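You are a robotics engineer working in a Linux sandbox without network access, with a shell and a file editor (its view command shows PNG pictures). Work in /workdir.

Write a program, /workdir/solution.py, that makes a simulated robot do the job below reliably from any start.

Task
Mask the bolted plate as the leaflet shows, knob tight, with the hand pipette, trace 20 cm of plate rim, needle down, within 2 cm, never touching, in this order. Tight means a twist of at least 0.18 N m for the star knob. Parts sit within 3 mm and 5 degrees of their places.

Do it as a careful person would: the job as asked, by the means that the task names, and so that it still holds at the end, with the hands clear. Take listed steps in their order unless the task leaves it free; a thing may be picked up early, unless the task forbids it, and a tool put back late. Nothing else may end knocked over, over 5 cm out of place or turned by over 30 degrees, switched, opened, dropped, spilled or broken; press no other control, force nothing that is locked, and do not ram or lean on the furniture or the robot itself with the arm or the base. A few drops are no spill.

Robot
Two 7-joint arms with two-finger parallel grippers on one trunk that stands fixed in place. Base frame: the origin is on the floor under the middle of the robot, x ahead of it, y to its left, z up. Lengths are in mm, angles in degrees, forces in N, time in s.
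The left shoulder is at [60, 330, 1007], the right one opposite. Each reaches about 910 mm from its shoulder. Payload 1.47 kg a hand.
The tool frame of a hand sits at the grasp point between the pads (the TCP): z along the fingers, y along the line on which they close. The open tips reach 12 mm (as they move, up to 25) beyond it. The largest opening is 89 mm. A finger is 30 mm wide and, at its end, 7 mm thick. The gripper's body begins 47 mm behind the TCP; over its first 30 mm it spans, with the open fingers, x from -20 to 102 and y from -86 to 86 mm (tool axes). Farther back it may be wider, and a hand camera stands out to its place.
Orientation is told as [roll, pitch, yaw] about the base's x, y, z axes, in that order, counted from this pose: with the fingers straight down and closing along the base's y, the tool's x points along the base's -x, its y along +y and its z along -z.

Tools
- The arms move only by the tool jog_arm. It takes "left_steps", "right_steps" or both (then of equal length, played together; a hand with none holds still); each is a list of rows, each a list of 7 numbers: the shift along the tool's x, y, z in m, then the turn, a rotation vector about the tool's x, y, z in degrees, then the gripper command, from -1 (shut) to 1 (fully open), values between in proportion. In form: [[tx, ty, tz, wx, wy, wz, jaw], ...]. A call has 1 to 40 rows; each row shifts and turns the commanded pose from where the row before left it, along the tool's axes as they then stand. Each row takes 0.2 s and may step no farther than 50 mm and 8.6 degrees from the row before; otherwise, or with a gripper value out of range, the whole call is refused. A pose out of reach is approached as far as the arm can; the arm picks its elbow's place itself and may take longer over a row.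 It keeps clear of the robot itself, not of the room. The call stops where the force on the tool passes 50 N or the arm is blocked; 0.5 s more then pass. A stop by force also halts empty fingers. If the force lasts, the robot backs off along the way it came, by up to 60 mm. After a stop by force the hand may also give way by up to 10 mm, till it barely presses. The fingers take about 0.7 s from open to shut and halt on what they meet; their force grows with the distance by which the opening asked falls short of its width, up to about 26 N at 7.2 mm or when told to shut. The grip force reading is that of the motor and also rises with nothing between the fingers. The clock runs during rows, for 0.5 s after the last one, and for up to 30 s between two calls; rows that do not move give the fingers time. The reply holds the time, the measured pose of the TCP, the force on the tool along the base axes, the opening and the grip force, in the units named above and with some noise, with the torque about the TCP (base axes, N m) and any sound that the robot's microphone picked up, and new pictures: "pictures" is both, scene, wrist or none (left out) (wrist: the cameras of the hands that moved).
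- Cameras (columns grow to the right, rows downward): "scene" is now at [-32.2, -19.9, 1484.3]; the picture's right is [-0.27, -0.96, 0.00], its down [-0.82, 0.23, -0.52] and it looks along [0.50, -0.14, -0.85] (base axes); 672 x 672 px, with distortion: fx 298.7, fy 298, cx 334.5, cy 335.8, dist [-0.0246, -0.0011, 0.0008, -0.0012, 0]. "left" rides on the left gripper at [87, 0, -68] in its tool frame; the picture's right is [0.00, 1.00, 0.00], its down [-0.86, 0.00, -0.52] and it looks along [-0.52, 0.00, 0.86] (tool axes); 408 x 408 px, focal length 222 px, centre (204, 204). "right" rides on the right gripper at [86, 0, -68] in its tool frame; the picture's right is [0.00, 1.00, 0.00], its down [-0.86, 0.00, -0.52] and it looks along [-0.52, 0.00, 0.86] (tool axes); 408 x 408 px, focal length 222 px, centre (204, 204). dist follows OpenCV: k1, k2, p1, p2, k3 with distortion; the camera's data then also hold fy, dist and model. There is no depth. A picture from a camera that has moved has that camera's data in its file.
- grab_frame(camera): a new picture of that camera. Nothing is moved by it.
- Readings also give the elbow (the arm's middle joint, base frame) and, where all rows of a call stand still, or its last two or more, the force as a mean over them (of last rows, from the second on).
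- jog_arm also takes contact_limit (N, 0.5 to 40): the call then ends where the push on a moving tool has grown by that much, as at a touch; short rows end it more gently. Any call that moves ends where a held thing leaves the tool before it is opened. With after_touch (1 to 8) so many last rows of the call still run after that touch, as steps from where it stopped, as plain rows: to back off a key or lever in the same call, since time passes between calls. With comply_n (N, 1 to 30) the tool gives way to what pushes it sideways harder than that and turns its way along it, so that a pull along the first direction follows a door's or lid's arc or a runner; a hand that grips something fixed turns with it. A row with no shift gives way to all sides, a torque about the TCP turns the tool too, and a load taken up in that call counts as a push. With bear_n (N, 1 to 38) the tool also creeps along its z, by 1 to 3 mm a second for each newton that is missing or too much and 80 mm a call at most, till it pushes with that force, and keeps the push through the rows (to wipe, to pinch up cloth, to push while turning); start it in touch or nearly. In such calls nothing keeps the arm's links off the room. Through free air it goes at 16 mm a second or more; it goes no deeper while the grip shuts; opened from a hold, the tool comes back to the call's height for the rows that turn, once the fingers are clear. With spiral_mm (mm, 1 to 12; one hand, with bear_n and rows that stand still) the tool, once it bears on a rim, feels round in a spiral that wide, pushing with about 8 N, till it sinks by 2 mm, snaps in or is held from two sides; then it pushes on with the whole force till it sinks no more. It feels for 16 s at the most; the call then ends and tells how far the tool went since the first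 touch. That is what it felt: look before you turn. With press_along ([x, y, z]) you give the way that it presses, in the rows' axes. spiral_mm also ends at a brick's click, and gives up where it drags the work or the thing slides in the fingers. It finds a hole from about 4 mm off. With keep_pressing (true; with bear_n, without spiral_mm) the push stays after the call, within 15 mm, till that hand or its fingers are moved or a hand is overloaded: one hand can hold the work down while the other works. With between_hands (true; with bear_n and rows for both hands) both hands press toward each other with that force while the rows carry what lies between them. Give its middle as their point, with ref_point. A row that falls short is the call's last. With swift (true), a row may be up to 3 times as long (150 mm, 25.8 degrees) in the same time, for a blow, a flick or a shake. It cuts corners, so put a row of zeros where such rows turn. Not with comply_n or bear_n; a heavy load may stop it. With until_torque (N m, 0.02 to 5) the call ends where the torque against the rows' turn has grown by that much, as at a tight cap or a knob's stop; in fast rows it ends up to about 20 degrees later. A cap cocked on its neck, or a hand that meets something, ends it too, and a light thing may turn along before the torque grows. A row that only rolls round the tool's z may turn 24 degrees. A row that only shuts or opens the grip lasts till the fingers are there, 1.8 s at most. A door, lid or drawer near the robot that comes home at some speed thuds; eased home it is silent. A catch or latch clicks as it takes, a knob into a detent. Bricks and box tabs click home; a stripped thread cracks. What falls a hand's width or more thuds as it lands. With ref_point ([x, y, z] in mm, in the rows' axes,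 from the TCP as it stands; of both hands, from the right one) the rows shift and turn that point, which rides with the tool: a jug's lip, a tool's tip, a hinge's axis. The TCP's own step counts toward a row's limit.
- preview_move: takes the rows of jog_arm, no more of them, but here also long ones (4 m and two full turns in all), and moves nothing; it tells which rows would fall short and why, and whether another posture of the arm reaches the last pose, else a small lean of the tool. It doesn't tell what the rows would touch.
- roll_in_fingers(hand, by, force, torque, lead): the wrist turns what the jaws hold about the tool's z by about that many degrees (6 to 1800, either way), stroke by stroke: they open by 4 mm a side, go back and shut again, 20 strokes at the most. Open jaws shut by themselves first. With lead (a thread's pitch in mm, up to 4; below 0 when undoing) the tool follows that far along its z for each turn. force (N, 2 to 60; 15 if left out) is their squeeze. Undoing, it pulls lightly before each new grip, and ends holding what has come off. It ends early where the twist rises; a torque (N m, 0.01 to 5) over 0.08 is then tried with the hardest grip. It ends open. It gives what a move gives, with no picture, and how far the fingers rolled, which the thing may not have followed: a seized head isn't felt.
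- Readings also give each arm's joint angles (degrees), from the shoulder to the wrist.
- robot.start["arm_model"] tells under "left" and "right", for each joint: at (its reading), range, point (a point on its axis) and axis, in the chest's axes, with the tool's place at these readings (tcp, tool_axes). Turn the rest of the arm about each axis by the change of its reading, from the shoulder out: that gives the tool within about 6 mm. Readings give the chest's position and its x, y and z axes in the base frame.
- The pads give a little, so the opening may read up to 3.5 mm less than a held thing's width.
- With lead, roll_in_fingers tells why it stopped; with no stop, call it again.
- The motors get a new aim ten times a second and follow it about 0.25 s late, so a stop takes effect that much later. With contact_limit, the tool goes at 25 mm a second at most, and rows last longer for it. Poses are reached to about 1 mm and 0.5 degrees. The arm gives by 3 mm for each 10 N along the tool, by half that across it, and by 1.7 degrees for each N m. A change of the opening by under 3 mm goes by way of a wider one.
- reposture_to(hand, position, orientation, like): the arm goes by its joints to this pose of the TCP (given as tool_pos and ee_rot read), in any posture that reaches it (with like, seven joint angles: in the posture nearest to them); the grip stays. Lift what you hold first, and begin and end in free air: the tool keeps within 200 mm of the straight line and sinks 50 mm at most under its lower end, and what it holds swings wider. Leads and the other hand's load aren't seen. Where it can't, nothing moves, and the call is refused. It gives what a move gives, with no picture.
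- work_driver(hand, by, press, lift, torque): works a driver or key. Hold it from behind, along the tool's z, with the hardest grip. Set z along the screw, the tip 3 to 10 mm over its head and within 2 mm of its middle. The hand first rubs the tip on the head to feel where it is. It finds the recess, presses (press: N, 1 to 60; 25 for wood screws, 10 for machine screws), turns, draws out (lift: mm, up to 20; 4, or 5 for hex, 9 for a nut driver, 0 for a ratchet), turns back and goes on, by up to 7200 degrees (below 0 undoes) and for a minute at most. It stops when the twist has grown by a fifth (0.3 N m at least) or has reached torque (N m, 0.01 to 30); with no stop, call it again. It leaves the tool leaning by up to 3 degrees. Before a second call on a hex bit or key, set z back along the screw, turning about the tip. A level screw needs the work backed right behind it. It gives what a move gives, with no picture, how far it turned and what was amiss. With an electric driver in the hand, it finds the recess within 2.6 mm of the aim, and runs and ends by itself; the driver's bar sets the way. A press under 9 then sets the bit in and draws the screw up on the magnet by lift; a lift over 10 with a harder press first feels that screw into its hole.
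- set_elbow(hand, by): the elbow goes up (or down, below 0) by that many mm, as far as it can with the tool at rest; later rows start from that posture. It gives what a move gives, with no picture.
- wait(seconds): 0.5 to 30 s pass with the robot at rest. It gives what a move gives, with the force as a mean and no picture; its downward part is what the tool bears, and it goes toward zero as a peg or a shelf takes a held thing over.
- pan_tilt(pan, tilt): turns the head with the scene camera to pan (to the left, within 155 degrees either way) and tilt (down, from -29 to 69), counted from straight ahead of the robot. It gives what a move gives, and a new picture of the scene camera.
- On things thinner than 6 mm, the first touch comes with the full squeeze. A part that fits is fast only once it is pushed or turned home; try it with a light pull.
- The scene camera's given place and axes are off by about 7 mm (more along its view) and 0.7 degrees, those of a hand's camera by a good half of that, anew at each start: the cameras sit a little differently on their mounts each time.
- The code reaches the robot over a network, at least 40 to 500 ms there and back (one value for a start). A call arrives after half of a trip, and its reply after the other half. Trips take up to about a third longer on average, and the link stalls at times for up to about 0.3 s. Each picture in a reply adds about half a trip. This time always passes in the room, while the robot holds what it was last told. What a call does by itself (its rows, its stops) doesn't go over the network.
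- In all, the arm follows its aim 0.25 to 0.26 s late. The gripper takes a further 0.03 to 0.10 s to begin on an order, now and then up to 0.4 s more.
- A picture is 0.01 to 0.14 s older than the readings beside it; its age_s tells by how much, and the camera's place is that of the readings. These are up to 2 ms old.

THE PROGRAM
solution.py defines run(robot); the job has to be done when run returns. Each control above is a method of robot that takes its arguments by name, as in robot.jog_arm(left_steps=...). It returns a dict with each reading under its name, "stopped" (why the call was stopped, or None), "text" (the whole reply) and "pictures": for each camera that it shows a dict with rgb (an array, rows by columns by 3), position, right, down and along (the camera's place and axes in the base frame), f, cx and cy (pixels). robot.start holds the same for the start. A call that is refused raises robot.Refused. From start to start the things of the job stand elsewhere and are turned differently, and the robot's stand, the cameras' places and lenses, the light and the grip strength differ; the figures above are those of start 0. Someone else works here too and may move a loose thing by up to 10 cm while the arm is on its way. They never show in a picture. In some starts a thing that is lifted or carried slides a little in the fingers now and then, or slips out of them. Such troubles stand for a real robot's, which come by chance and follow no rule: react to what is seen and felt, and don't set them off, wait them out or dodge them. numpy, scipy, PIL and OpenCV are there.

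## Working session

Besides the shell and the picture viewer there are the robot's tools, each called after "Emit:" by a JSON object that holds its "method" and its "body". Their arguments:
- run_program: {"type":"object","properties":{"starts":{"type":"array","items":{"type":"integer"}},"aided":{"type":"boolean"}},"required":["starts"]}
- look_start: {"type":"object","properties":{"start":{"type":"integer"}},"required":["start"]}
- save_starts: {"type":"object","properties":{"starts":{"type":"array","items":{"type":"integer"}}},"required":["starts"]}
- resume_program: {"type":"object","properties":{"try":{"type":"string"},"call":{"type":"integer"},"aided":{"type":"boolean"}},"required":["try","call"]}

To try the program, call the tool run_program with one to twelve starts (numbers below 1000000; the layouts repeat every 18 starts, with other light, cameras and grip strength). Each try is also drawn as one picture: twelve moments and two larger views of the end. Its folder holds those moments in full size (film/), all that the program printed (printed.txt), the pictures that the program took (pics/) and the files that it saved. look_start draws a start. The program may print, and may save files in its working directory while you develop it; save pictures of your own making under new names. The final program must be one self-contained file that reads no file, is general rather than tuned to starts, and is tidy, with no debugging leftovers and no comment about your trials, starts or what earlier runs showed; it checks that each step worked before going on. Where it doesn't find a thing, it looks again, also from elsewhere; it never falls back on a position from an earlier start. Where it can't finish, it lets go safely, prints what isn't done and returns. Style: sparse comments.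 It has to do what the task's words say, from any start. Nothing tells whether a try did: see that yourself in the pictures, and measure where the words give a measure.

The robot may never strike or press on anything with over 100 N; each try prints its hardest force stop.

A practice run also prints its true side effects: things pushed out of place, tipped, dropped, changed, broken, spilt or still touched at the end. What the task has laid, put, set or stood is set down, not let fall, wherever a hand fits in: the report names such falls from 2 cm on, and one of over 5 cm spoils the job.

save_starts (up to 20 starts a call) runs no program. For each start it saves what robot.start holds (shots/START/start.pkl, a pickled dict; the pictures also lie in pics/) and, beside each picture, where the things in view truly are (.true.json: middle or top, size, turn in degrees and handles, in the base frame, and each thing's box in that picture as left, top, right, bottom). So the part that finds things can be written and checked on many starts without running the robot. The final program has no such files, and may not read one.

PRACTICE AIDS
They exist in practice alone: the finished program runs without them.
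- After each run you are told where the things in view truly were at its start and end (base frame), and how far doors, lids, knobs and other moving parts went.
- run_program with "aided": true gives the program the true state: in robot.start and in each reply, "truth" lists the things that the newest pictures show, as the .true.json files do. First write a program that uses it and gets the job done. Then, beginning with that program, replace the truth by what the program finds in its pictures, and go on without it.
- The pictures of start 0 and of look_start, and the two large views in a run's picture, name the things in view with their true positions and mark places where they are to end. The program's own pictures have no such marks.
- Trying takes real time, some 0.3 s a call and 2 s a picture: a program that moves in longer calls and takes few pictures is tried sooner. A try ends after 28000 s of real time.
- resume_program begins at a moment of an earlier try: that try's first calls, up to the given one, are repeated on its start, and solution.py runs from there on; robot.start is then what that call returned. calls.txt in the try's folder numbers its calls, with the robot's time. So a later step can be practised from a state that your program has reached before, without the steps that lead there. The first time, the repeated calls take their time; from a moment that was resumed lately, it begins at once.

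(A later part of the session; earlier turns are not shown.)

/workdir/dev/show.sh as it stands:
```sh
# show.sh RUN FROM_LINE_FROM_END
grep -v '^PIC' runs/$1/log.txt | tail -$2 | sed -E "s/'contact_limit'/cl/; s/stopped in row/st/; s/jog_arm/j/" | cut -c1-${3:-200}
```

Emit:
{"method": "run_program", "body": {"starts": [22,32,23], "aided": true}}

```text
start 22: the program ran to its end; ended at 1298 s after 412 calls; force stops 0; side effects: none; picture: runs/015_start22/film.png
truly, at the start (base frame, mm): masking disc middle [615.0, 48.0, 751.0], turned -74.0 degrees; masking bung middle [329.0, 76.0, 762.0], turned -102.0 degrees; masking bung middle [319.0, 29.0, 762.0], turned -102.0 degrees; masking bung middle [309.0, -18.0, 762.0], turned -102.0 degrees; masking bung middle [376.0, 66.0, 762.0], turned -102.0 degrees; masking bung middle [366.0, 19.0, 762.0], turned -102.0 degrees; masking bung middle [356.0, -28.0, 762.0], turned -102.0 degrees; masking bung middle [423.0, 55.0, 762.0], turned -102.0 degrees; masking bung middle [413.0, 9.0, 762.0], turned -102.0 degrees; masking bung middle [402.0, -38.0, 762.0], turned -102.0 degrees; hand pipette middle [555.0, -652.0, 757.0], turned -72.0 degrees; bolted seat plate middle [463.0, -300.0, 791.0], turned -90.0 degrees; leaflet middle [738.0, -329.0, 873.0], turned -110.0 degrees; plug rack middle [366.0, 19.0, 748.0], turned -102.0 degrees
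truly, at the end (base frame, mm): masking disc middle [466.0, -300.0, 784.0], turned -111.0 degrees; star knob middle [465.0, -300.0, 807.0], turned -62.0 degrees; masking bung middle [565.0, -248.0, 790.0], turned 74.0 degrees; masking bung middle [574.0, -300.0, 790.0], turned -161.0 degrees; masking bung middle [307.0, -18.0, 762.0], turned -101.0 degrees; masking bung middle [373.0, 67.0, 762.0], turned -101.0 degrees; masking bung middle [364.0, 20.0, 762.0], turned -101.0 degrees; masking bung middle [355.0, -28.0, 762.0], turned -101.0 degrees; masking bung middle [591.0, -203.0, 810.0], turned 160.0 degrees; masking bung middle [412.0, 11.0, 762.0], turned -103.0 degrees; masking bung middle [402.0, -37.0, 762.0], turned -101.0 degrees; hand pipette middle [555.0, -652.0, 757.0], turned -72.0 degrees; bolted seat plate middle [463.0, -300.0, 791.0], turned -90.0 degrees
Trying again: the disc slipped out of the fingers.
Trying again: the knob slipped out of the fingers.
Trying again: the red bung slipped out of the fingers.
Trying again: the red bung slipped out of the fingers.
Trying again: the green bung slipped out of the fingers.
Trying again: the green bung could not be picked up again.
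Trying again: the pipette slipped out of the fingers.
cpu 386 sim 1298.0 pics 118

start 32: the program ran to its end; ended at 1869 s after 381 calls; force stops 0; side effects: none; picture: runs/015_start32/film.png
truly, at the start (base frame, mm): masking disc middle [507.0, 192.0, 751.0], turned -85.0 degrees; star knob middle [418.0, -589.0, 752.0], turned -117.0 degrees; masking bung middle [284.0, 254.0, 762.0], turned -95.0 degrees; masking bung middle [279.0, 206.0, 762.0], turned -95.0 degrees; masking bung middle [275.0, 158.0, 762.0], turned -95.0 degrees; masking bung middle [332.0, 250.0, 762.0], turned -95.0 degrees; masking bung middle [327.0, 202.0, 762.0], turned -95.0 degrees; masking bung middle [323.0, 154.0, 762.0], turned -95.0 degrees; masking bung middle [379.0, 245.0, 762.0], turned -95.0 degrees; masking bung middle [375.0, 197.0, 762.0], turned -95.0 degrees; masking bung middle [371.0, 150.0, 762.0], turned -95.0 degrees; hand pipette middle [338.0, -466.0, 757.0], turned -97.0 degrees; bolted seat plate middle [413.0, -150.0, 791.0], turned -90.0 degrees; leaflet middle [737.0, -14.0, 873.0], turned -86.0 degrees; plug rack middle [327.0, 202.0, 748.0], turned -95.0 degrees
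truly, at the end (base frame, mm): masking disc middle [415.0, -149.0, 784.0], turned -101.0 degrees; star knob middle [415.0, -150.0, 807.0], turned 61.0 degrees; masking bung middle [284.0, 256.0, 762.0], turned -95.0 degrees; masking bung middle [280.0, 208.0, 762.0], turned -95.0 degrees; masking bung middle [276.0, 160.0, 762.0], turned -95.0 degrees; masking bung middle [436.0, -72.0, 782.0], turned -39.0 degrees; masking bung middle [324.0, 156.0, 762.0], turned 0.0 degrees; masking bung middle [379.0, 248.0, 762.0], turned -95.0 degrees; masking bung middle [541.0, -53.0, 810.0], turned -116.0 degrees; masking bung middle [371.0, 152.0, 762.0], turned -95.0 degrees; hand pipette middle [337.0, -465.0, 757.0], turned -7.0 degrees; bolted seat plate middle [413.0, -150.0, 791.0], turned -90.0 degrees
Trying again: the knob slipped out of the fingers.
Trying again: the left hand fell short: out of reach.
Trying again: the red bung slipped out of the fingers.
Trying again: the red bung could not be picked up again.
Trying again: the red bung could not be picked up again.
Trying again: the red bung slipped out of the fingers.
Trying again: the red bung could not be picked up again.
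Trying again: the red bung could not be picked up again.
Trying again: the green bung slipped out of the fingers.
Trying again: the pipette slipped out of the fingers.
cpu 529 sim 1868.7 pics 116

start 23: the program ran to its end; ended at 2331 s after 662 calls; force stops 0; side effects: none; picture: runs/015_start23/film.png
truly, at the start (base frame, mm): masking disc middle [571.0, 217.0, 751.0], turned -57.0 degrees; star knob middle [350.0, -603.0, 752.0], turned -98.0 degrees; masking bung middle [245.0, 201.0, 762.0], turned -88.0 degrees; masking bung middle [247.0, 153.0, 762.0], turned -88.0 degrees; masking bung middle [249.0, 105.0, 762.0], turned -88.0 degrees; masking bung middle [293.0, 203.0, 762.0], turned -88.0 degrees; masking bung middle [295.0, 155.0, 762.0], turned -88.0 degrees; masking bung middle [297.0, 107.0, 762.0], turned -88.0 degrees; masking bung middle [341.0, 205.0, 762.0], turned -88.0 degrees; masking bung middle [343.0, 157.0, 762.0], turned -88.0 degrees; masking bung middle [345.0, 109.0, 762.0], turned -88.0 degrees; hand pipette middle [348.0, -462.0, 757.0], turned -73.0 degrees; bolted seat plate middle [413.0, -150.0, 791.0], turned -90.0 degrees; plug rack middle [295.0, 155.0, 748.0], turned -88.0 degrees; leaflet middle [746.0, -168.0, 873.0], turned -93.0 degrees
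truly, at the end (base frame, mm): masking disc middle [415.0, -150.0, 784.0], turned -72.0 degrees; star knob middle [415.0, -151.0, 807.0], turned -34.0 degrees; masking bung middle [524.0, -150.0, 790.0], turned -161.0 degrees; masking bung middle [250.0, 105.0, 762.0], turned -88.0 degrees; masking bung middle [294.0, 203.0, 762.0], turned -88.0 degrees; masking bung middle [515.0, -98.0, 790.0], turned -59.0 degrees; masking bung middle [298.0, 107.0, 762.0], turned -88.0 degrees; masking bung middle [342.0, 205.0, 762.0], turned -88.0 degrees; masking bung middle [541.0, -53.0, 810.0], turned 98.0 degrees; masking bung middle [346.0, 109.0, 762.0], turned -88.0 degrees; hand pipette middle [334.0, -385.0, 757.0], turned 120.0 degrees; bolted seat plate middle [413.0, -150.0, 791.0], turned -90.0 degrees
Trying again: the knob slipped out of the fingers.
Trying again: the right hand fell short: out of reach.
Trying again: the knob was not found.
Trying again: the red bung slipped out of the fingers.
Trying again: the red bung slipped out of the fingers.
Trying again: the red bung was not found again.
Trying again: the green bung slipped out of the fingers.
Trying again: the pipette slipped out of the fingers.
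Trying again: the pipette was not found again.
Trying again: the pipette was not found.
Trying again: the pipette was not found.
Trying again: the pipette was not found again.
Trying again: the pipette was not found.
cpu 682 sim 2331.3 pics 234
```

```bash
cd /workdir && for s in 22 32 23; do echo == $s; grep -E '^\[' runs/015_start$s/log.txt | grep -E 'DROP|fallen|stray|handover|AGAIN|STEP|failed|close|put|left ' | sed -E 's/ +/ /g' | cut -c1-150; done
```

```text
== 22
[6] calib left 0.95 [ 462.9 -300.1 739.2] -0.06 [ 3.2 -0.7 2. 0.6 0.3 -0. ]
[13] close disc [614.3 47.8 750.5] err [-0.7 -0.2 -0.5] 83.1 -0.7 -1.6 -0.4
[13] DROP disc 0.15 [612.1 -15.9 843.6]
[13] AGAIN the disc slipped out of the fingers
[19] fallen disc [612. -16. 739.5] [607.9 -17.1 741.1 -0.3 0.3 100. ]
[19] plan stray disc right [np.float64(0.9)] [631. 29.8 771.1 -0.2 -0.1 6. ]
[20] close disc [607.8 -17.1 752.1] err [-1.2 0.9 1.1] 99.3 0.5 0.2 -0.7
[22] left disc 0.99 [0.2 0.3 1.6]
[22] STEP OK disc
[25] close knob [ 329.2 -645.3 751. ] err [-0.8 0.7 -1. ] 85.0 -1.2 0.7 -0.6
[25] DROP knob 0.05 [ 346.3 -636.6 843.2]
[25] AGAIN the knob slipped out of the fingers
[31] fallen knob [ 346.3 -636.4 739.5] False
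[38] fallen knob [ 527.1 -659. 762.5] [ 393.6 -665.8 739.7 -1.5 1.3 100. ]
[38] plan stray knob right [np.float64(0.0), inf, inf, inf, inf, inf, inf, inf, inf, inf] [472.5 -45.2 772.7 -0.8 -0.9 -22.1]
[39] close knob [ 393.5 -665.4 751.2] err [-0.5 0.6 -0.8] 93.9 -0.0 -0.4 0.2
[41] left knob 0.96 [-0.4 -0.1 -0.2]
[41] STEP OK knob
[43] close red bung [328.1 75.4 761.5] err [-0.9 -0.6 -0.5] 84.2 -1.0 0.3 0.0
[43] DROP red bung 0.75 [ 521.6 -189.7 883.6]
[43] AGAIN the red bung slipped out of the fingers
[49] fallen red bung [ 521.6 -189.7 778.3] [ 479.7 -241.2 789.7 -50.6 -82.9 -23.6]
[49] plan stray red bung right [inf, inf, np.float64(inf), np.float64(inf), np.float64(8.5), np.float64(12.1), np.float64(0.6), np.float64(8.3), np.fl
[50] close red bung [ 477. -246.3 788. ] err [0. 0.7 0. ] 95.3 0.1 -0.6 -0.1
[51] handover 2.8 270 [ 534.3 38.2 1000. 70. 0. -98.2] [ 493.5 -36.1 1025. -32.8 -30.8 37.8]
[54] put [ 0.5 -0.4 2.1]
[56] close red bung [317.6 28.9 761.5] err [-1.4 -0.1 -0.5] 86.7 -0.0 -1.4 -0.2
[58] left red bung 0.97 [-0.2 -0.2 0.5]
[58] STEP OK red bung
[60] close red bung [327.1 74.7 761.5] err [-0.9 -0.3 -0.5] 82.8 -0.3 1.3 -0.5
[60] DROP red bung 0.3 [417.8 -4. 865. ]
[60] AGAIN the red bung slipped out of the fingers
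[66] fallen red bung [417.8 -4.1 739.5] [420.6 -17.3 768.9 15.4 -95.7 -24.7]
[66] plan stray red bung right [inf, inf, np.float64(inf), np.float64(16.7), np.float64(6.0), np.float64(9.0), np.float64(4.3), np.float64(7.0), np.fl
[67] close red bung [421.4 -22.7 766.7] err [-0.6 0.3 0.7] 87.5 0.4 0.2 -0.1
[68] handover 3.0 270 [ 534.3 38.2 1000. 70. 0. -98.2] [ 493. -36.2 1027.5 -33.4 -30.8 37.7]
[71] put [ 1. -0.3 2.9]
[73] close red bung [325.5 74.9 761.5] err [-0.5 -0.1 -0.5] 84.1 0.2 -0.4 -0.3
[75] left red bung 0.95 [-0.2 -0.1 0.4]
[75] STEP OK red bung
[77] close green bung [420.2 56.3 761.5] err [-0.8 -0.7 -0.5] 84.3 -1.0 0.0 -0.5
[77] DROP green bung 0.9 [ 528.8 -201.2 890.9]
[77] AGAIN the green bung slipped out of the fingers
[83] fallen green bung [ 529.2 -201.7 777.2] [ 382.3 -288.7 784.8 -0.8 -95.8 -28.7]
[83] plan stray green bung None [inf, inf, np.float64(inf), np.float64(inf), np.float64(inf), np.float64(inf), np.float64(inf), np.float64(inf), np.fl
[83] AGAIN the green bung could not be picked up again
[89] fallen green bung [ 382.3 -288.7 769.5] [ 382.5 -288.5 784.7 -0.9 -95.8 -28.6]
[89] plan stray green bung right [inf, inf, np.float64(inf), np.float64(inf), np.float64(inf), np.float64(inf), np.float64(9.2), np.float64(10.6), np.
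[90] close green bung [ 382.6 -294.2 783.1] err [-0.4 0.8 0.1] 95.3 0.1 -0.4 2.5
[91] handover 2.7 270 [ 534.3 38.2 1000. 70. 0. -98.2] [ 492.7 -35.9 1022.6 -32.7 -30.9 37.8]
[94] put [0.4 0.8 0.4]
[96] close green bung [419.9 56. 761.5] err [-1.1 -1. -0.5] 83.2 -0.8 0.9 -0.6
[98] left green bung 0.95 [-0.1 -0.5 1. ]
[98] STEP OK green bung
[101] close pipette [ 554.2 -652. 756.5] err [-0.8 -0. -0.5] 81.4 -0.4 0.4 -0.5
[101] DROP pipette 0.05 [ 605.6 -621.6 840.3]
[101] AGAIN the pipette slipped out of the fingers
[107] fallen pipette [ 605. -622.4 739.5] [ 601.9 -628.5 757.6 0.7 -0.4 100. ]
[107] plan stray pipette right [np.float64(0.2)] [618.7 -28.8 769.6 0.2 0.4 42.6]
[108] close pipette [ 555.6 -639.7 757.8] err [-0.4 0.3 0.8] 88.8 1.1 -0.7 -0.5
[116] STEP OK pipette
[117] put [ 0.5 0.4 -0.4]
[118] left pipette 0.87 [0.8 0.6 0. ]
[118] STEP OK None
== 32
[6] calib left 0.97 [ 413.8 -149.4 739.2] -0.27 [-6.6 -2.3 4.1 0.1 -0.2 -0. ]
[11] plan disc left 3.7 [514.3 189.9 739.6] [475.4 -17.1 769.6 0. 0. 2.1]
[13] close disc [507.3 192. 750.6] err [ 0.3 -0. -0.4] 90.6 0.0 -0.7 0.8
[15] left disc 1.0 [-0.4 0.4 1.4]
[15] STEP OK disc
[18] close knob [ 418.7 -589.1 751.1] err [ 0.7 -0.1 -0.9] 93.0 -1.0 0.5 1.2
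[18] DROP knob 0.05 [ 435.6 -570.5 844.9]
[18] AGAIN the knob slipped out of the fingers
[24] fallen knob [ 435.7 -570.5 739.6] [ 388.8 -613.7 763.4 -4.3 -5.2 -99.8]
[24] plan stray knob right [inf, np.float64(0.1), np.float64(6.9), np.float64(6.3), np.float64(15.3), np.float64(16.2), inf, inf, inf, inf] [434.2 -40
[25] close knob [ 388.4 -614.2 751.7] err [ 0.4 -0.2 -0.3] 73.0 -0.4 -0.3 1.0
[26] handover 4.2 0 [ 534.2 38.2 1000. 90. -0. -8.2] [509.9 -33.7 999.2 -85.5 11.6 -3.9]
[29] put [ 0.8 -0.2 -1.7]
[30] plan knob left 0.0 [510.4 191.4 739.6] [471.2 -17.1 772.6 0. 0. 4.3]
[32] close knob [511. 191.5 751.1] err [ 1. 0.5 -0.9] 88.7 0.0 0.5 0.9
[33] AGAIN the left hand fell short: out of reach
[35] left knob 0.97 [-0.1 -0. -0.5]
[35] STEP OK knob
[35] plan red bung left 2.5 [331.9 251.2 755.6] [283.1 -16.1 785.1 0. 0. 1.1]
[37] close red bung [331.5 250.3 761.6] err [-0.5 0.3 -0.4] 81.8 0.3 0.3 -1.1
[37] DROP red bung 0.75 [483.2 -30.7 882.3]
[37] AGAIN the red bung slipped out of the fingers
[43] fallen red bung [483.2 -30.7 783.4] [441. -67.7 780.4 -73. -62.7 27.4]
[43] plan stray red bung None [inf, inf, inf, inf, np.float64(inf), np.float64(inf), np.float64(inf), np.float64(inf), np.float64(inf), np.float64(inf
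[43] AGAIN the red bung could not be picked up again
[49] fallen red bung [441. -67.7 769.7] [441. -67.7 780.2 -73.1 -62.6 27.3]
[49] plan stray red bung None [inf, inf, inf, inf, np.float64(inf), np.float64(inf), np.float64(inf), np.float64(inf), np.float64(inf), np.float64(inf
[49] AGAIN the red bung could not be picked up again
[55] fallen red bung [441. -67.7 769.7] [441. -67.6 780.3 -72.9 -62.5 28. ]
[55] plan stray red bung None [inf, inf, inf, inf, np.float64(inf), np.float64(inf), np.float64(inf), np.float64(inf), np.float64(inf), np.float64(inf
[55] AGAIN the red bung could not be picked up again
[55] STEP FAILED the red bung could not be picked up again
[55] plan red bung left 2.2 [326.9 202.5 755.6] [295.7 -25.5 785.1 0. 0. 25.5]
[57] close red bung [326.6 202.9 761.6] err [-0.4 0.9 -0.4] 84.5 -2.4 0.4 -0.3
[57] DROP red bung 0.3 [396.9 125. 867.8]
[57] AGAIN the red bung slipped out of the fingers
[60] fallen red bung [396.7 124.9 739.6] False
[67] fallen red bung [444.3 -69.1 779.8] [441. -67.8 780.3 -72.8 -62.6 27.8]
[67] plan stray red bung None [inf, inf, inf, inf, np.float64(inf), np.float64(inf), np.float64(inf), np.float64(inf), np.float64(inf), np.float64(inf
[67] AGAIN the red bung could not be picked up again
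[73] fallen red bung [441. -67.8 769.7] [440.9 -67.8 780.2 -73.1 -62.2 27.9]
[73] plan stray red bung None [inf, inf, inf, inf, np.float64(inf), np.float64(inf), np.float64(inf), np.float64(inf), np.float64(inf), np.float64(inf
[73] AGAIN the red bung could not be picked up again
[79] fallen red bung [440.9 -67.8 769.7] [441. -67.8 780.2 -72.6 -62.6 28.5]
[79] plan stray red bung None [inf, inf, inf, inf, np.float64(inf), np.float64(inf), np.float64(inf), np.float64(inf), np.float64(inf), np.float64(inf
[79] AGAIN the red bung could not be picked up again
[79] STEP FAILED the red bung could not be picked up again
[79] plan green bung left 3.4 [322.8 154.7 755.6] [315.8 -33.7 785.1 0. 0. 3.7]
[81] close green bung [322.4 155.4 761.6] err [ 0.4 0.4 -0.4] 86.3 -1.6 1.7 0.8
[81] DROP green bung 0.9 [469.2 -60.4 890. ]
[81] AGAIN the green bung slipped out of the fingers
[87] fallen green bung [469.1 -60.4 773. ] [ 363. -124.4 790.2 -14.4 95.8 -25. ]
[87] plan stray green bung left [inf, inf, np.float64(inf), np.float64(inf), np.float64(inf), np.float64(inf), np.float64(5.7), np.float64(8.3), np.fl
[88] close green bung [ 362.6 -118.6 788.5] err [ 0.6 0.4 -0.5] 92.7 -1.4 1.0 0.9
[89] handover 2.3 90 [ 534.1 -38.1 1000. -70. -0. 98.1] [ 491.5 36.2 1027. 32.8 -31.3 -38.4]
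[92] put [0.8 0.6 4.4]
[94] close green bung [375.4 198.9 761.6] err [ 0.4 -1.1 -0.4] 90.2 -1.7 -0.3 0.0
[96] left green bung 0.96 [-0.2 -0.1 1.3]
[96] STEP OK green bung
[99] close pipette [ 338.8 -465.4 756.6] err [ 0.8 0.6 -0.4] 81.0 -0.6 0.9 3.1
[99] DROP pipette 0.05 [ 400.7 -467.3 843.1]
[99] AGAIN the pipette slipped out of the fingers
[105] fallen pipette [ 400.4 -467.3 739.6] [ 404.9 -446.8 756.9 -0.5 -2.2 100. ]
[105] plan stray pipette right [np.float64(4.7)] [365.7 -19.4 773.8 16.3 -0.1 20. ]
[106] close pipette [ 356.7 -447.1 756.7] err [ 0.7 -0.1 -0.3] 86.9 0.4 0.7 6.4
[114] STEP OK pipette
[115] put [-1.2 -0.5 3.2]
[116] left pipette 0.82 [-1.1 1.7 0. ]
[116] STEP OK None
== 23
[6] calib left 0.95 [ 413.6 -149.1 739.5] -0.43 [ 0.3 -3.1 1.5 -0. 0.1 -0.4]
[11] plan disc left 3.5 [572.8 215.3 739.4] [525.5 -12.6 769.4 0. 0. -2.4]
[13] close disc [570.8 217.6 750.4] err [-0.2 0.6 -0.6] 74.9 -0.5 0.6 -0.7
[15] left disc 1.0 [-0.1 0.1 1.1]
[15] STEP OK disc
[18] close knob [ 350.8 -601.7 750.9] err [ 0.8 1.3 -1.1] 90.6 -0.3 0.2 0.1
[18] DROP knob 0.05 [ 368.6 -587.8 843.3]
[18] AGAIN the knob slipped out of the fingers
[24] fallen knob [ 368.6 -587.7 739.4] [ 422.7 -560.4 729.3 0.3 2.8 100. ]
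[24] plan stray knob right [np.float64(0.0), inf, inf, inf, inf, inf, inf, inf, inf, inf] [429.4 -32.3 768.3 -1.6 0.2 11.9]
[25] close knob [ 422.9 -560. 740.8] err [ 0.9 -0. -10.2] 81.5 -0.3 -0.2 6.4
[26] AGAIN the right hand fell short: out of reach
[34] AGAIN the knob was not found
[40] fallen knob [ 414.1 -149.7 769.4] [ 414.9 -150.1 784.6 0.9 2.6 100. ]
[40] plan stray knob left [np.float64(0.0), inf, inf, inf, inf, inf, inf, inf, inf, inf] [596.7 -53.5 817.6 -1.5 0.5 0.5]
[41] close knob [ 415.3 -149.7 796.1] err [ 0.3 0.3 -10.9] 81.8 0.1 0.4 0.2
[42] AGAIN the knob did not run home
[42] STEP FAILED the knob did not run home
[42] plan red bung left 2.0 [295.1 155.8 755.4] [292.7 -36.6 784.9 0. 0. -8.4]
[44] close red bung [294.5 156.3 761.4] err [-0.5 1.3 -0.6] 89.9 0.6 1.1 -0.1
[44] DROP red bung 0.75 [450.3 -67.6 884.4]
[44] AGAIN the red bung slipped out of the fingers
[50] fallen red bung [450.3 -67.5 769.8] [ 429.4 -101.3 788.9 -24.4 -93.6 -25.5]
[50] plan stray red bung left [inf, inf, np.float64(inf), np.float64(inf), np.float64(10.0), np.float64(6.6), np.float64(3.6), np.float64(0.8), np.flo
[51] close red bung [ 428. -107. 787.8] err [ 0. -0. -0.2] 73.7 0.2 -0.1 0.2
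[52] handover 1.2 270 [ 488.5 -42.5 1000. -50. 0. -47.5] [ 457.1 38. 1015.6 53.9 -0.2 -38.3]
[55] put [ 0.3 -0.8 7.8]
[57] close red bung [245.6 201.1 761.4] err [-0.4 -0.9 -0.6] 84.2 -0.9 0.5 -0.3
[59] left red bung 0.94 [-0.5 0.1 0.7]
[59] STEP OK red bung
[61] close red bung [247.3 153. 761.4] err [ 0.3 -1. -0.6] 83.6 -0.9 -0.1 -0.7
[61] DROP red bung 0.3 [340.8 94.7 866.4]
[61] AGAIN the red bung slipped out of the fingers
[64] fallen red bung [340.5 94.7 739.4] False
[68] fallen red bung [350.3 177.5 766.4] False
[71] fallen red bung [ 444.1 -149.8 769.4] False
[74] fallen red bung [279.7 184.2 739.4] False
[77] fallen red bung [507.8 197.9 739.4] False
[80] fallen red bung [669. 104.5 739.4] False
[83] fallen red bung [ 278.9 -483.3 739.4] False
[86] fallen red bung [ 668.4 -404.6 739.4] False
[89] fallen red bung [ 506.9 -497.6 739.4] False
[89] AGAIN the red bung was not found again
[91] close red bung [295.1 154.5 761.4] err [ 0.1 -0.5 -0.6] 79.9 -0.6 0.2 -0.0
[93] left red bung 0.95 [-0.3 0.3 0.4]
[93] STEP OK red bung
[95] close green bung [343.3 156.7 761.4] err [ 0.3 -0.3 -0.6] 83.2 0.2 -0.5 -0.4
[95] DROP green bung 0.9 [472.2 -56.7 890. ]
[95] AGAIN the green bung slipped out of the fingers
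[101] fallen green bung [472.2 -56.7 774.1] [446.7 -72.1 782.7 87.4 48.2 -5.6]
[101] plan stray green bung right [inf, inf, np.float64(inf), np.float64(inf), np.float64(inf), np.float64(inf), np.float64(inf), np.float64(7.2), np.
[102] close green bung [452.2 -69.2 782.4] err [1.2 0.8 0.4] 91.6 0.2 0.5 0.0
[103] handover 3.3 45 [ 488.2 42.5 1000. 50. -0. 47.5] [ 460. -38.6 1022.6 -40. 0.1 -6.5]
[106] put [-0.2 -0.4 2.6]
[106] plan green bung left 3.2 [343.8 156.3 755.3] [332.7 -31.5 784.8 -0.1 -0.1 -28.4]
[108] close green bung [343.5 157.9 761.4] err [-0.5 1.9 -0.6] 91.4 0.2 -0.3 0.4
[110] left green bung 0.94 [-0.4 0.2 1.8]
[110] STEP OK green bung
[113] close pipette [ 348.1 -461.2 756.4] err [ 0.1 0.8 -0.6] 84.0 0.6 0.2 5.5
[113] DROP pipette 0.05 [ 408.3 -446.1 843.3]
[113] AGAIN the pipette slipped out of the fingers
[116] fallen pipette [ 408.4 -446.2 739.4] False
[120] fallen pipette [ 444.1 -149.8 769.4] False
[123] fallen pipette [ 506.9 -497.6 739.4] False
[126] fallen pipette [ 278.9 -483.3 739.4] False
[129] fallen pipette [ 668.4 -404.6 739.4] False
[132] fallen pipette [669. 104.5 739.4] False
[135] fallen pipette [279.7 184.2 739.4] False
[138] fallen pipette [507.8 197.9 739.4] False
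[138] AGAIN the pipette was not found again
[145] AGAIN the pipette was not found
[148] fallen pipette [ 414.1 -149.7 769.4] False
[152] fallen pipette [ 444.1 -149.8 769.4] False
[155] fallen pipette [507.8 197.9 739.4] False
[158] fallen pipette [279.7 184.2 739.4] False
[161] fallen pipette [669. 104.5 739.4] False
[164] fallen pipette [ 668.4 -404.6 739.4] False
[167] fallen pipette [ 278.9 -483.3 739.4] False
[170] fallen pipette [ 506.9 -497.6 739.4] False
[170] AGAIN the pipette was not found again
[170] STEP FAILED the pipette was not found again
[177] AGAIN the pipette was not found
[180] fallen pipette [ 414.1 -149.7 769.4] False
[184] fallen pipette [ 444.1 -149.8 769.4] False
[187] fallen pipette [507.8 197.9 739.4] False
[190] fallen pipette [279.7 184.2 739.4] False
[193] fallen pipette [669. 104.5 739.4] False
[196] fallen pipette [ 668.4 -404.6 739.4] False
[199] fallen pipette [ 278.9 -483.3 739.4] False
[202] fallen pipette [ 506.9 -497.6 739.4] False
[202] AGAIN the pipette was not found again
[209] AGAIN the pipette was not found
[212] fallen pipette [ 414.1 -149.7 769.4] False
[216] fallen pipette [ 444.1 -149.8 769.4] False
[219] fallen pipette [507.8 197.9 739.4] False
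[222] fallen pipette [279.7 184.2 739.4] False
[225] fallen pipette [669. 104.5 739.4] False
[228] fallen pipette [ 668.4 -404.6 739.4] False
[231] fallen pipette [ 278.9 -483.3 739.4] False
[234] fallen pipette [ 506.9 -497.6 739.4] False
[234] AGAIN the pipette was not found again
[234] STEP FAILED the pipette was not found again
```

```bash
cd /workdir && awk '/PIC 32 /,/PIC 35 /' runs/015_start32/log.txt | sed -E "s/'contact_limit'/cl/; s/stopped in row/st/; s/jog_arm/j/; s/ +/ /g" | cut -c1-230; echo; awk '/PIC 24 /,/PIC 27 /' runs/015_start23/log.txt | sed -E "s/'contact_limit'/cl/; s/stopped in row/st/; s/jog_arm/j/; s/ +/ /g" | cut -c1-230; echo;  awk '/PIC 41 /,/PIC 42 /' runs/015_start23/log.txt | sed -E "s/'contact_limit'/cl/; s/stopped in row/st/; s/jog_arm/j/; s/ +/ /g" | cut -c1-230; cat dev/mont.py
```

```text
PIC 32 left
[33] gauge [-0.1 -1.9 -2.4] 0.6 gap 33.1 true [-0.3 0.8 -1.1] tilt 0 vs 0.1
j l 8 {cl: 10} t 398.9 [418.0, -149.8, 857.4] [-0.1, -0.1, 119.7] F [0.3, 0.3, -0.9] gap 33.1 q [24, 37, 38, 92, -25, 60, 8] 
j l 2 {cl: 10} t 400.1 [415.8, -148.1, 850.8] [0.3, 0.2, 119.7] F [0.0, -0.4, -0.5] gap 33.1 q [23, 37, 38, 94, -25, 58, 8] 
j l 1 {cl: 10} t 401.3 [415.5, -149.7, 848.8] [-0.1, -0.2, 119.7] F [0.2, 0.6, -0.3] gap 33.1 q [24, 37, 37, 93, -26, 59, 9] 
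[33] lined [ 0.2 -0.1]
j l 13 {cl: 8} t 404.8 [415.4, -150.9, 836.6] [-0.1, -0.1, 119.7] F [0.9, 0.1, 0.8] gap 33.1 q [24, 38, 37, 93, -26, 57, 9] st 13 (left hand): the force on the tool changed by as much as was asked; the commanded pose now lies on t
[33] press 8 [ 1.2 -0.8 8.5] [] [ 0.4 -0.8 -0.8]
roll_in_fingers l 0 {'by': 1200, 'lead': 1.25, 'torque': 0.3} t 468.2 [415.0, -150.3, 834.3] [0.3, 0.7, -60.4] F [-0.1, -0.1, 0.6] gap 50.7 q [14, 46, 52, 92, -40, 63, -164] 
[33] roll 1080.0 None [ 415. -150.3 834.3] 50.7
roll_in_fingers l 0 {'by': 1200, 'lead': 1.25, 'torque': 0.3} t 529.3 [414.7, -150.1, 832.0] [0.6, 0.1, -60.8] F [0.4, 0.7, -0.2] gap 50.7 q [16, 44, 49, 93, -38, 61, -165] 
[33] roll 900.0 None [ 414.7 -150.1 832. ] 50.7
roll_in_fingers l 0 {'by': 1200, 'lead': 1.25, 'torque': 0.3} t 562.6 [414.7, -149.7, 831.8] [-0.3, -0.2, 92.9] F [-0.1, 0.2, 1.1] gap 50.7 q [36, 34, 22, 95, -16, 54, -24] the twist at the wrist rose to the torque asked for
[33] roll 184.0 the twist at the wrist rose to the torque asked for [ 414.7 -149.7 831.8] 50.7
roll_in_fingers l 0 {'by': -1200, 'lead': -1.25} t 629.5 [415.6, -150.1, 834.4] [-0.9, 0.3, -46.5] F [0.5, -0.1, 0.0] gap 50.7 q [73, 35, -25, 94, 18, 55, 175] 
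[33] roll -940.0 None [ 415.6 -150.1 834.4] 50.7
roll_in_fingers l 0 {'by': -1200, 'lead': -1.25} t 705.5 [415.1, -149.8, 837.2] [-0.6, -0.1, -45.8] F [-0.5, -0.2, -0.4] gap 50.7 q [76, 35, -27, 94, 20, 55, 176] 
[33] roll -900.0 None [ 415.1 -149.8 837.2] 50.7
roll_in_fingers l 0 {'by': -1200, 'lead': -1.25} t 736.4 [415.1, -149.4, 842.8] [0.0, -0.2, -45.8] F [0.2, 0.7, 0.3] gap 33.1 q [77, 35, -29, 94, 20, 56, 175] it has come off its thread and is still held
[33] roll -360.0 it has come off its thread and is still held [ 415.1 -149.4 842.8] 33.1
j l 1 t 737.5 [415.0, -149.4, 842.8] [0.0, -0.2, -45.8] F [-0.2, -0.8, -0.5] gap 33.1 q [77, 35, -29, 94, 20, 56, 175] 
j l 21 t 739.3 [414.5, -150.4, 851.7] [0.0, -0.1, -20.1] F [0.3, -0.3, -0.8] gap 33.1 q [105, 84, -98, 88, 84, 98, 176] 
j l 18 t 740.5 [414.7, -149.8, 851.0] [0.0, -0.2, -20.1] F [1.0, 0.0, -0.8] gap 33.1 q [105, 84, -98, 89, 84, 97, 175] 
[33] AGAIN the left hand fell short: out of reach
j l 6 t 742.3 [414.7, -148.1, 917.2] [0.1, -0.2, -20.5] F [0.3, -0.1, -0.4] gap 33.1 q [101, 86, -110, 84, 88, 110, 175] 
reposture_to l 0 {'position': [357.2709330283298, -72.13232752661355, 1080.0], 'orientation': [0.0, -1.2722218725854067e-14, 126.4799796571381], 'like': [53.520020342861905, 0, 0, 110, 0, 75, 0]} t 747.2 [356.6, -71.7, 1079.8] [0.
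j l 8 t 749.9 [414.0, -145.0, 882.6] [-0.1, -0.3, 119.9] F [0.6, 0.0, 0.0] gap 33.1 q [52, 28, 2, 93, -1, 59, -6] 
PIC 33 left
[34] gauge [-0.2 -2.6 -1.5] 0.77 gap 33.1 true [ 0.1 -0. -2.1] tilt 1 vs 0.3
j l 7 {cl: 10} t 754.4 [417.7, -154.9, 856.8] [0.0, -1.2, 119.4] F [0.7, 0.4, -0.8] gap 33.1 q [52, 32, 2, 90, -1, 58, -6] 
j l 2 {cl: 10} t 755.7 [415.7, -149.5, 853.4] [0.1, -1.7, 119.9] F [1.1, -0.3, -0.2] gap 33.1 q [52, 32, 2, 92, -1, 58, -6] 
j l 1 {cl: 10} t 756.9 [415.7, -150.7, 850.5] [0.1, -1.7, 119.8] F [-0.4, -0.6, -1.3] gap 33.1 q [52, 33, 2, 91, -1, 58, -6] 
[34] lined [-0.1 -0.5]
j l 13 {cl: 8} t 760.5 [415.5, -151.2, 838.2] [-0.2, -1.3, 119.3] F [-1.1, -0.5, 0.3] gap 33.8 q [52, 33, 2, 92, -2, 56, -6] st 13 (left hand): the force on the tool changed by as much as was asked; the commanded pose now lies on 
[34] press 8 [ 0.5 -0.7 8.4] [] [-0.1 1.2 -0.3]
j l 1 t 761.8 [416.7, -150.5, 838.1] [-0.2, -1.3, 119.3] F [-1.0, -0.4, 0.2] gap 43.8 q [52, 33, 2, 92, -2, 56, -6] 
j l 1 t 762.9 [415.2, -149.0, 835.2] [0.2, 0.0, 119.9] F [0.8, -0.1, -0.1] gap 43.8 q [52, 32, 2, 95, -1, 53, -6] 
roll_in_fingers l 0 {'by': 1200, 'lead': 1.25, 'torque': 0.3} t 826.6 [414.7, -150.4, 832.8] [0.7, -0.2, -60.5] F [-0.5, 0.0, 0.3] gap 51.0 q [18, 42, 46, 93, -35, 59, -166] 
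[34] roll 1080.0 None [ 414.7 -150.4 832.8] 51.0
roll_in_fingers l 0 {'by': 1200, 'lead': 1.25, 'torque': 0.3} t 888.8 [415.2, -150.3, 830.4] [-0.1, -0.4, -60.9] F [0.2, -0.1, 0.7] gap 51.0 q [16, 44, 49, 93, -37, 60, -165] 
[34] roll 900.0 None [ 415.2 -150.3 830.4] 51.0
roll_in_fingers l 0 {'by': 1200, 'lead': 1.25, 'torque': 0.3} t 922.6 [415.0, -150.5, 830.0] [-0.1, 0.7, 91.7] F [-0.2, 0.1, -0.1] gap 51.0 q [35, 34, 22, 95, -15, 53, -26] the twist at the wrist rose to the torque asked for
[34] roll 184.0 the twist at the wrist rose to the torque asked for [ 415. -150.5 830. ] 51.0
j l 5 t 924.6 [414.4, -150.2, 885.8] [-0.1, 0.7, 91.7] F [0.7, 0.8, -1.3] gap 51.0 q [35, 30, 23, 92, -13, 60, -27] 
PIC 34 left
[35] left knob 0.97 [-0.1 -0. -0.5]
[35] STEP OK knob
[35] plan red bung left 2.5 [331.9 251.2 755.6] [283.1 -16.1 785.1 0. 0. 1.1]
j l 15 t 934.4 [330.1, 249.6, 839.3] [0.0, -0.2, 165.1] F [0.0, -0.5, -0.4] gap 29.9 q [9, -25, 8, 164, 5, 41, -2] 
PIC 35 left

PIC 24 right
[25] close knob [ 422.9 -560. 740.8] err [ 0.9 -0. -10.2] 81.5 -0.3 -0.2 6.4
j r 1 t 245.2 [423.3, -559.4, 768.8] [1.8, 0.5, 159.3] F [-0.7, 0.4, -0.5] gap 33.6 q [-30, 14, -2, 138, -2, 28, -9] 
j r 7 t 247.3 [423.6, -558.7, 823.3] [1.8, 0.5, 159.3] F [1.2, -0.1, -0.7] gap 33.6 q [-29, 6, -2, 137, -2, 37, -9] 
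j r 15 t 251.4 [415.0, -150.7, 890.9] [-0.5, -0.2, 179.9] F [0.3, -0.1, -0.7] gap 33.6 q [-5, -9, 31, 139, 7, 49, 21] 
PIC 25 right
[26] gauge [-0.1 0.6 0.1] 0.72 gap 33.6 true [-0.7 -0.4 11. ] tilt 178 vs 0.5
j r 8 {cl: 10} t 255.7 [416.5, -149.8, 861.8] [0.1, 0.1, -179.7] F [-0.5, -0.2, 0.0] gap 33.6 q [-5, -5, 32, 141, 4, 44, 24] 
j r 2 {cl: 10} t 256.7 [415.3, -149.4, 857.7] [0.1, 0.1, 179.8] F [0.0, -0.3, 0.0] gap 33.6 q [-5, -4, 32, 141, 3, 43, 25] 
j r 1 {cl: 10} t 257.4 [416.3, -149.8, 854.3] [0.1, 0.1, 179.8] F [0.1, 0.4, -1.3] gap 33.6 q [-5, -4, 32, 141, 3, 42, 25] 
[26] lined [ 0.3 -0.2]
j r 13 {cl: 8} t 260.6 [416.4, -150.0, 836.0] [0.0, -0.3, 179.8] F [-0.3, 0.2, 0.4] gap 33.6 q [-5, -1, 32, 142, 1, 39, 26] 
[26] press 8 [ 0.1 -0.3 2.2] [] [-0.3 -0.2 -0.4]
roll_in_fingers r 0 {'by': 1200, 'lead': 1.25, 'torque': 0.3} t 279.9 [415.9, -149.3, 833.7] [-0.2, -0.2, -130.0] F [0.1, -0.1, 0.3] gap 18.1 q [-1, -1, 28, 142, 1, 39, -24] the grip shut on nothing
[26] roll 130.0 the grip shut on nothing [ 415.9 -149.3 833.7] 18.1
roll_in_fingers r 0 {'by': -1200, 'lead': -1.25} t 287.8 [414.1, -150.2, 838.8] [0.0, 0.4, 0.1] F [-1.0, 0.0, -0.5] gap 18.1 q [2, -2, 25, 142, 1, 40, -154] it has come off its thread and is still held
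[26] roll -130.0 it has come off its thread and is still held [ 414.1 -150.2 838.8] 18.1
j r 1 t 288.5 [414.1, -150.1, 838.8] [0.0, 0.4, 0.1] F [0.9, -0.3, -0.3] gap 18.1 q [2, -2, 25, 142, 1, 40, -154] 
j r 1 t 289.5 [414.2, -150.1, 838.8] [0.0, 0.4, 0.1] F [-0.5, -0.6, -0.7] gap 54.2 q [2, -2, 25, 142, 1, 40, -154] 
j r 23 t 294.4 [413.3, -149.8, 863.5] [0.0, 0.3, 78.2] F [-0.5, -0.2, 0.7] gap 54.2 q [137, -116, -61, 133, -92, 128, -176] 
j r 13 t 295.2 [413.2, -149.8, 863.7] [-0.1, 0.5, 78.2] F [-0.7, 0.3, -0.8] gap 54.2 q [137, -116, -61, 133, -92, 128, -175] 
[26] AGAIN the right hand fell short: out of reach
j r 6 t 298.1 [414.3, -150.3, 1078.9] [0.2, 0.4, 78.1] F [0.7, 0.5, 0.2] gap 54.2 q [148, -85, -43, 106, -66, 133, -172] 
reposture_to r 0 {'position': [413.2, -149.8, 1080.0], 'orientation': [0.0, 0.0, -152.99541401033736], 'like': [27.004585989662644, 0, 0, 110, 0, 75, 0]} t 303.0 [412.5, -150.1, 1079.9] [-0.2, 0.0, -152.9] F [0.4, -0.8, 0.3] gap 5
j r 19 t 307.6 [218.4, -673.2, 1081.2] [-0.2, 0.3, 114.8] F [-0.1, 0.7, -0.4] gap 54.2 q [-17, -27, -38, 118, -16, 84, 15] 
PIC 26 scene
reposture_to r 0 {'position': [218.4, -673.2, 1080.0], 'orientation': [1.2722218725854067e-14, 0.0, 114.76244250539418], 'like': [-65.23755749460582, 0, 0, 110, 0, 75, 0]} t 322.5 [217.8, -673.1, 1079.9] [-0.1, 0.1, 114.9] F [0.3,
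j r 11 t 325.3 [341.0, -439.4, 909.1] [0.2, -0.1, 158.6] F [0.2, -0.5, 0.3] gap 54.2 q [-40, -31, 19, 154, 11, 56, -9] 
PIC 27 right

PIC 41 left
[42] gauge [ 0.2 -0.7 -0. ] 0.66 gap 33.1 true [-0.2 0.1 9.4] tilt 179 vs 0.2
j l 7 {cl: 10} t 470.6 [415.6, -149.2, 855.5] [0.1, 0.1, 119.3] F [0.4, 1.1, 0.5] gap 33.1 q [40, 32, 16, 94, -10, 56, -1] 
j l 2 {cl: 10} t 471.6 [415.2, -149.1, 851.0] [-0.2, -0.2, 119.3] F [-0.4, -0.1, -0.6] gap 33.1 q [40, 32, 16, 94, -11, 56, -1] 
j l 1 {cl: 10} t 472.4 [415.5, -149.1, 848.7] [0.2, 0.2, 119.8] F [-0.2, -0.2, 0.2] gap 33.1 q [40, 32, 16, 94, -10, 55, 0] 
[42] lined [0.3 0. ]
j l 13 {cl: 8} t 475.5 [415.2, -149.5, 828.9] [-0.2, -0.1, 119.8] F [-1.4, -0.1, -0.2] gap 33.1 q [40, 34, 16, 95, -11, 53, 0] 
[42] press 8 [ 0.4 -0.2 1.1] [] [-0.6 1.3 0.2]
j l 1 t 476.5 [415.5, -149.3, 828.9] [-0.2, -0.1, 119.8] F [0.8, 0.3, -0.4] gap 42.7 q [40, 34, 16, 95, -11, 53, 0] 
j l 2 t 477.5 [415.2, -149.1, 835.4] [-0.2, -0.1, 119.3] F [0.2, -0.5, 0.4] gap 42.7 q [40, 33, 16, 95, -11, 54, 0] 
roll_in_fingers l 0 {'by': 1200, 'lead': 1.25, 'torque': 0.3} t 537.2 [414.8, -148.7, 835.7] [-0.1, -0.3, -61.3] F [-0.5, -0.5, -0.3] gap 27.6 q [15, 43, 49, 94, -37, 60, -166] 
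[42] roll 1080.0 None [ 414.8 -148.7 835.7] 27.6
roll_in_fingers l 0 {'by': 1200, 'lead': 1.25, 'torque': 0.3} t 605.4 [414.9, -149.6, 835.9] [0.2, -0.8, -62.2] F [0.3, 0.4, -0.8] gap 27.6 q [15, 43, 50, 94, -37, 60, -166] 
[42] roll 1080.0 None [ 414.9 -149.6 835.9] 27.6
roll_in_fingers l 0 {'by': 1200, 'lead': 1.25, 'torque': 0.3} t 671.5 [414.5, -149.2, 838.0] [-0.5, -0.8, -62.6] F [-0.1, -0.5, 0.0] gap 27.6 q [14, 43, 50, 94, -37, 60, -167] 
[42] roll 1080.0 None [ 414.5 -149.2 838. ] 27.6
roll_in_fingers l 0 {'by': 1200, 'lead': 1.25, 'torque': 0.3} t 739.1 [414.5, -148.3, 841.9] [-0.8, -1.1, -53.0] F [0.0, 0.3, -0.1] gap 27.1 q [14, 42, 49, 95, -35, 59, -158] 
[42] roll 1070.0 None [ 414.5 -148.3 841.9] 27.1
roll_in_fingers l 0 {'by': -1200, 'lead': -1.25} t 741.5 [414.6, -148.4, 842.4] [-0.8, -1.1, -53.0] F [0.4, 0.3, -0.7] gap 0.2 q [14, 42, 49, 94, -35, 59, -158] the jaws are shut, and hold nothing
[42] roll 0.0 the jaws are shut, and hold nothing [ 414.6 -148.4 842.4] 0.2
j l 1 t 742.3 [414.6, -148.4, 842.5] [-0.8, -1.1, -53.0] F [0.0, -0.2, 0.0] gap 0.2 q [14, 42, 49, 94, -35, 59, -158] 
j l 1 t 743.5 [415.1, -148.4, 842.2] [-0.9, -1.1, -53.1] F [0.6, 0.6, -0.4] gap 53.3 q [14, 42, 49, 94, -35, 59, -159] 
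j l 22 t 748.4 [415.0, -150.1, 898.1] [-0.2, -0.2, 120.0] F [0.2, 0.4, -1.1] gap 53.3 q [38, 30, 20, 90, -11, 62, 0] 
[42] AGAIN the knob did not run home
[42] STEP FAILED the knob did not run home
[42] plan red bung left 2.0 [295.1 155.8 755.4] [292.7 -36.6 784.9 0. 0. -8.4]
j l 12 t 757.7 [295.7, 156.2, 838.7] [0.1, 0.1, 134.6] F [-0.5, 0.1, 0.6] gap 29.6 q [24, -23, 13, 162, 8, 40, -15] 
PIC 42 left
import sys, pickle, glob, numpy as np, cv2
from PIL import Image
def load(f):
    if f.endswith('.pkl'): return pickle.load(open(f,'rb'))['pic']['rgb']
    return np.array(Image.open(f).convert('RGB'))
def mont(ims, cols, scale=1, out='dev/o.png', labels=None):
    ims=[cv2.resize(np.ascontiguousarray(i),None,fx=scale,fy=scale,interpolation=cv2.INTER_CUBIC if scale>1 else cv2.INTER_AREA) for i in ims]
    h=max(i.shape[0] for i in ims); w=max(i.shape[1] for i in ims)
    W=np.zeros((h*((len(ims)+cols-1)//cols),w*cols,3),np.uint8)
    for k,i in enumerate(ims):
        if labels: cv2.putText(i,str(labels[k]),(3,14),0,0.5,(255,255,0),1)
        W[k//cols*h:k//cols*h+i.shape[0],k%cols*w:k%cols*w+i.shape[1]]=i
    Image.fromarray(W).save(out)
if __name__=='__main__':
    cols=int(sys.argv[1]); sc=float(sys.argv[2]); r=sys.argv[3]=='r'
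    fs=sys.argv[4:]
    mont([load(f)[::-1,::-1] if r else load(f) for f in fs],cols,sc,labels=[f.split('/')[-1][:-4] for f in fs])
```

```bash
cd /workdir && r=runs/015_start23; python3 dev/mont.py 4 0.8 n $r/v_021_* $r/v_022_* $r/v_023_* $r/v_038_* $r/v_016_* $r/v_113_* $r/v_114_* $r/v_115_* $r/v_123_* $r/v_124_* $r/v_125_* $r/v_062_*; for f in runs/01[1-5]_*/log.txt; do grep -E '^\[.*  roll' $f | sed -E 's/ +/ /g' | awk -v f=$f '{s+=$3; z=$(NF-1)" "$(NF-2)} END{if(s)printf "%s:%s ", s, z}'; done
```

```text
2183:1.7 1.3 2214:0.5 0.3 2174:0.4 [-1.3 2184:0.4 0.1 2188:-0.3 [-1.9 2183:0.4 [-0.9 2184:0.8 [-0.4 2183:0.5 [-1.4 2184:-0.2 0.2 2183:0. [-0.3 2184:34. -0.6 2184:1. 0.1 2183:0.3 [-1. 2184:830.3] -149.7 2174:828.9] -100.1 2184:827.7] -149.9 2184:829.4] -149.8 2184:827.2] -149.5 2184:824.8] -150.4 2183:826.4] -150.2 2168:826.9] -150.3 2184:827.5] -299.8 4310:842.4] -148.4 2128:] 830. 
```

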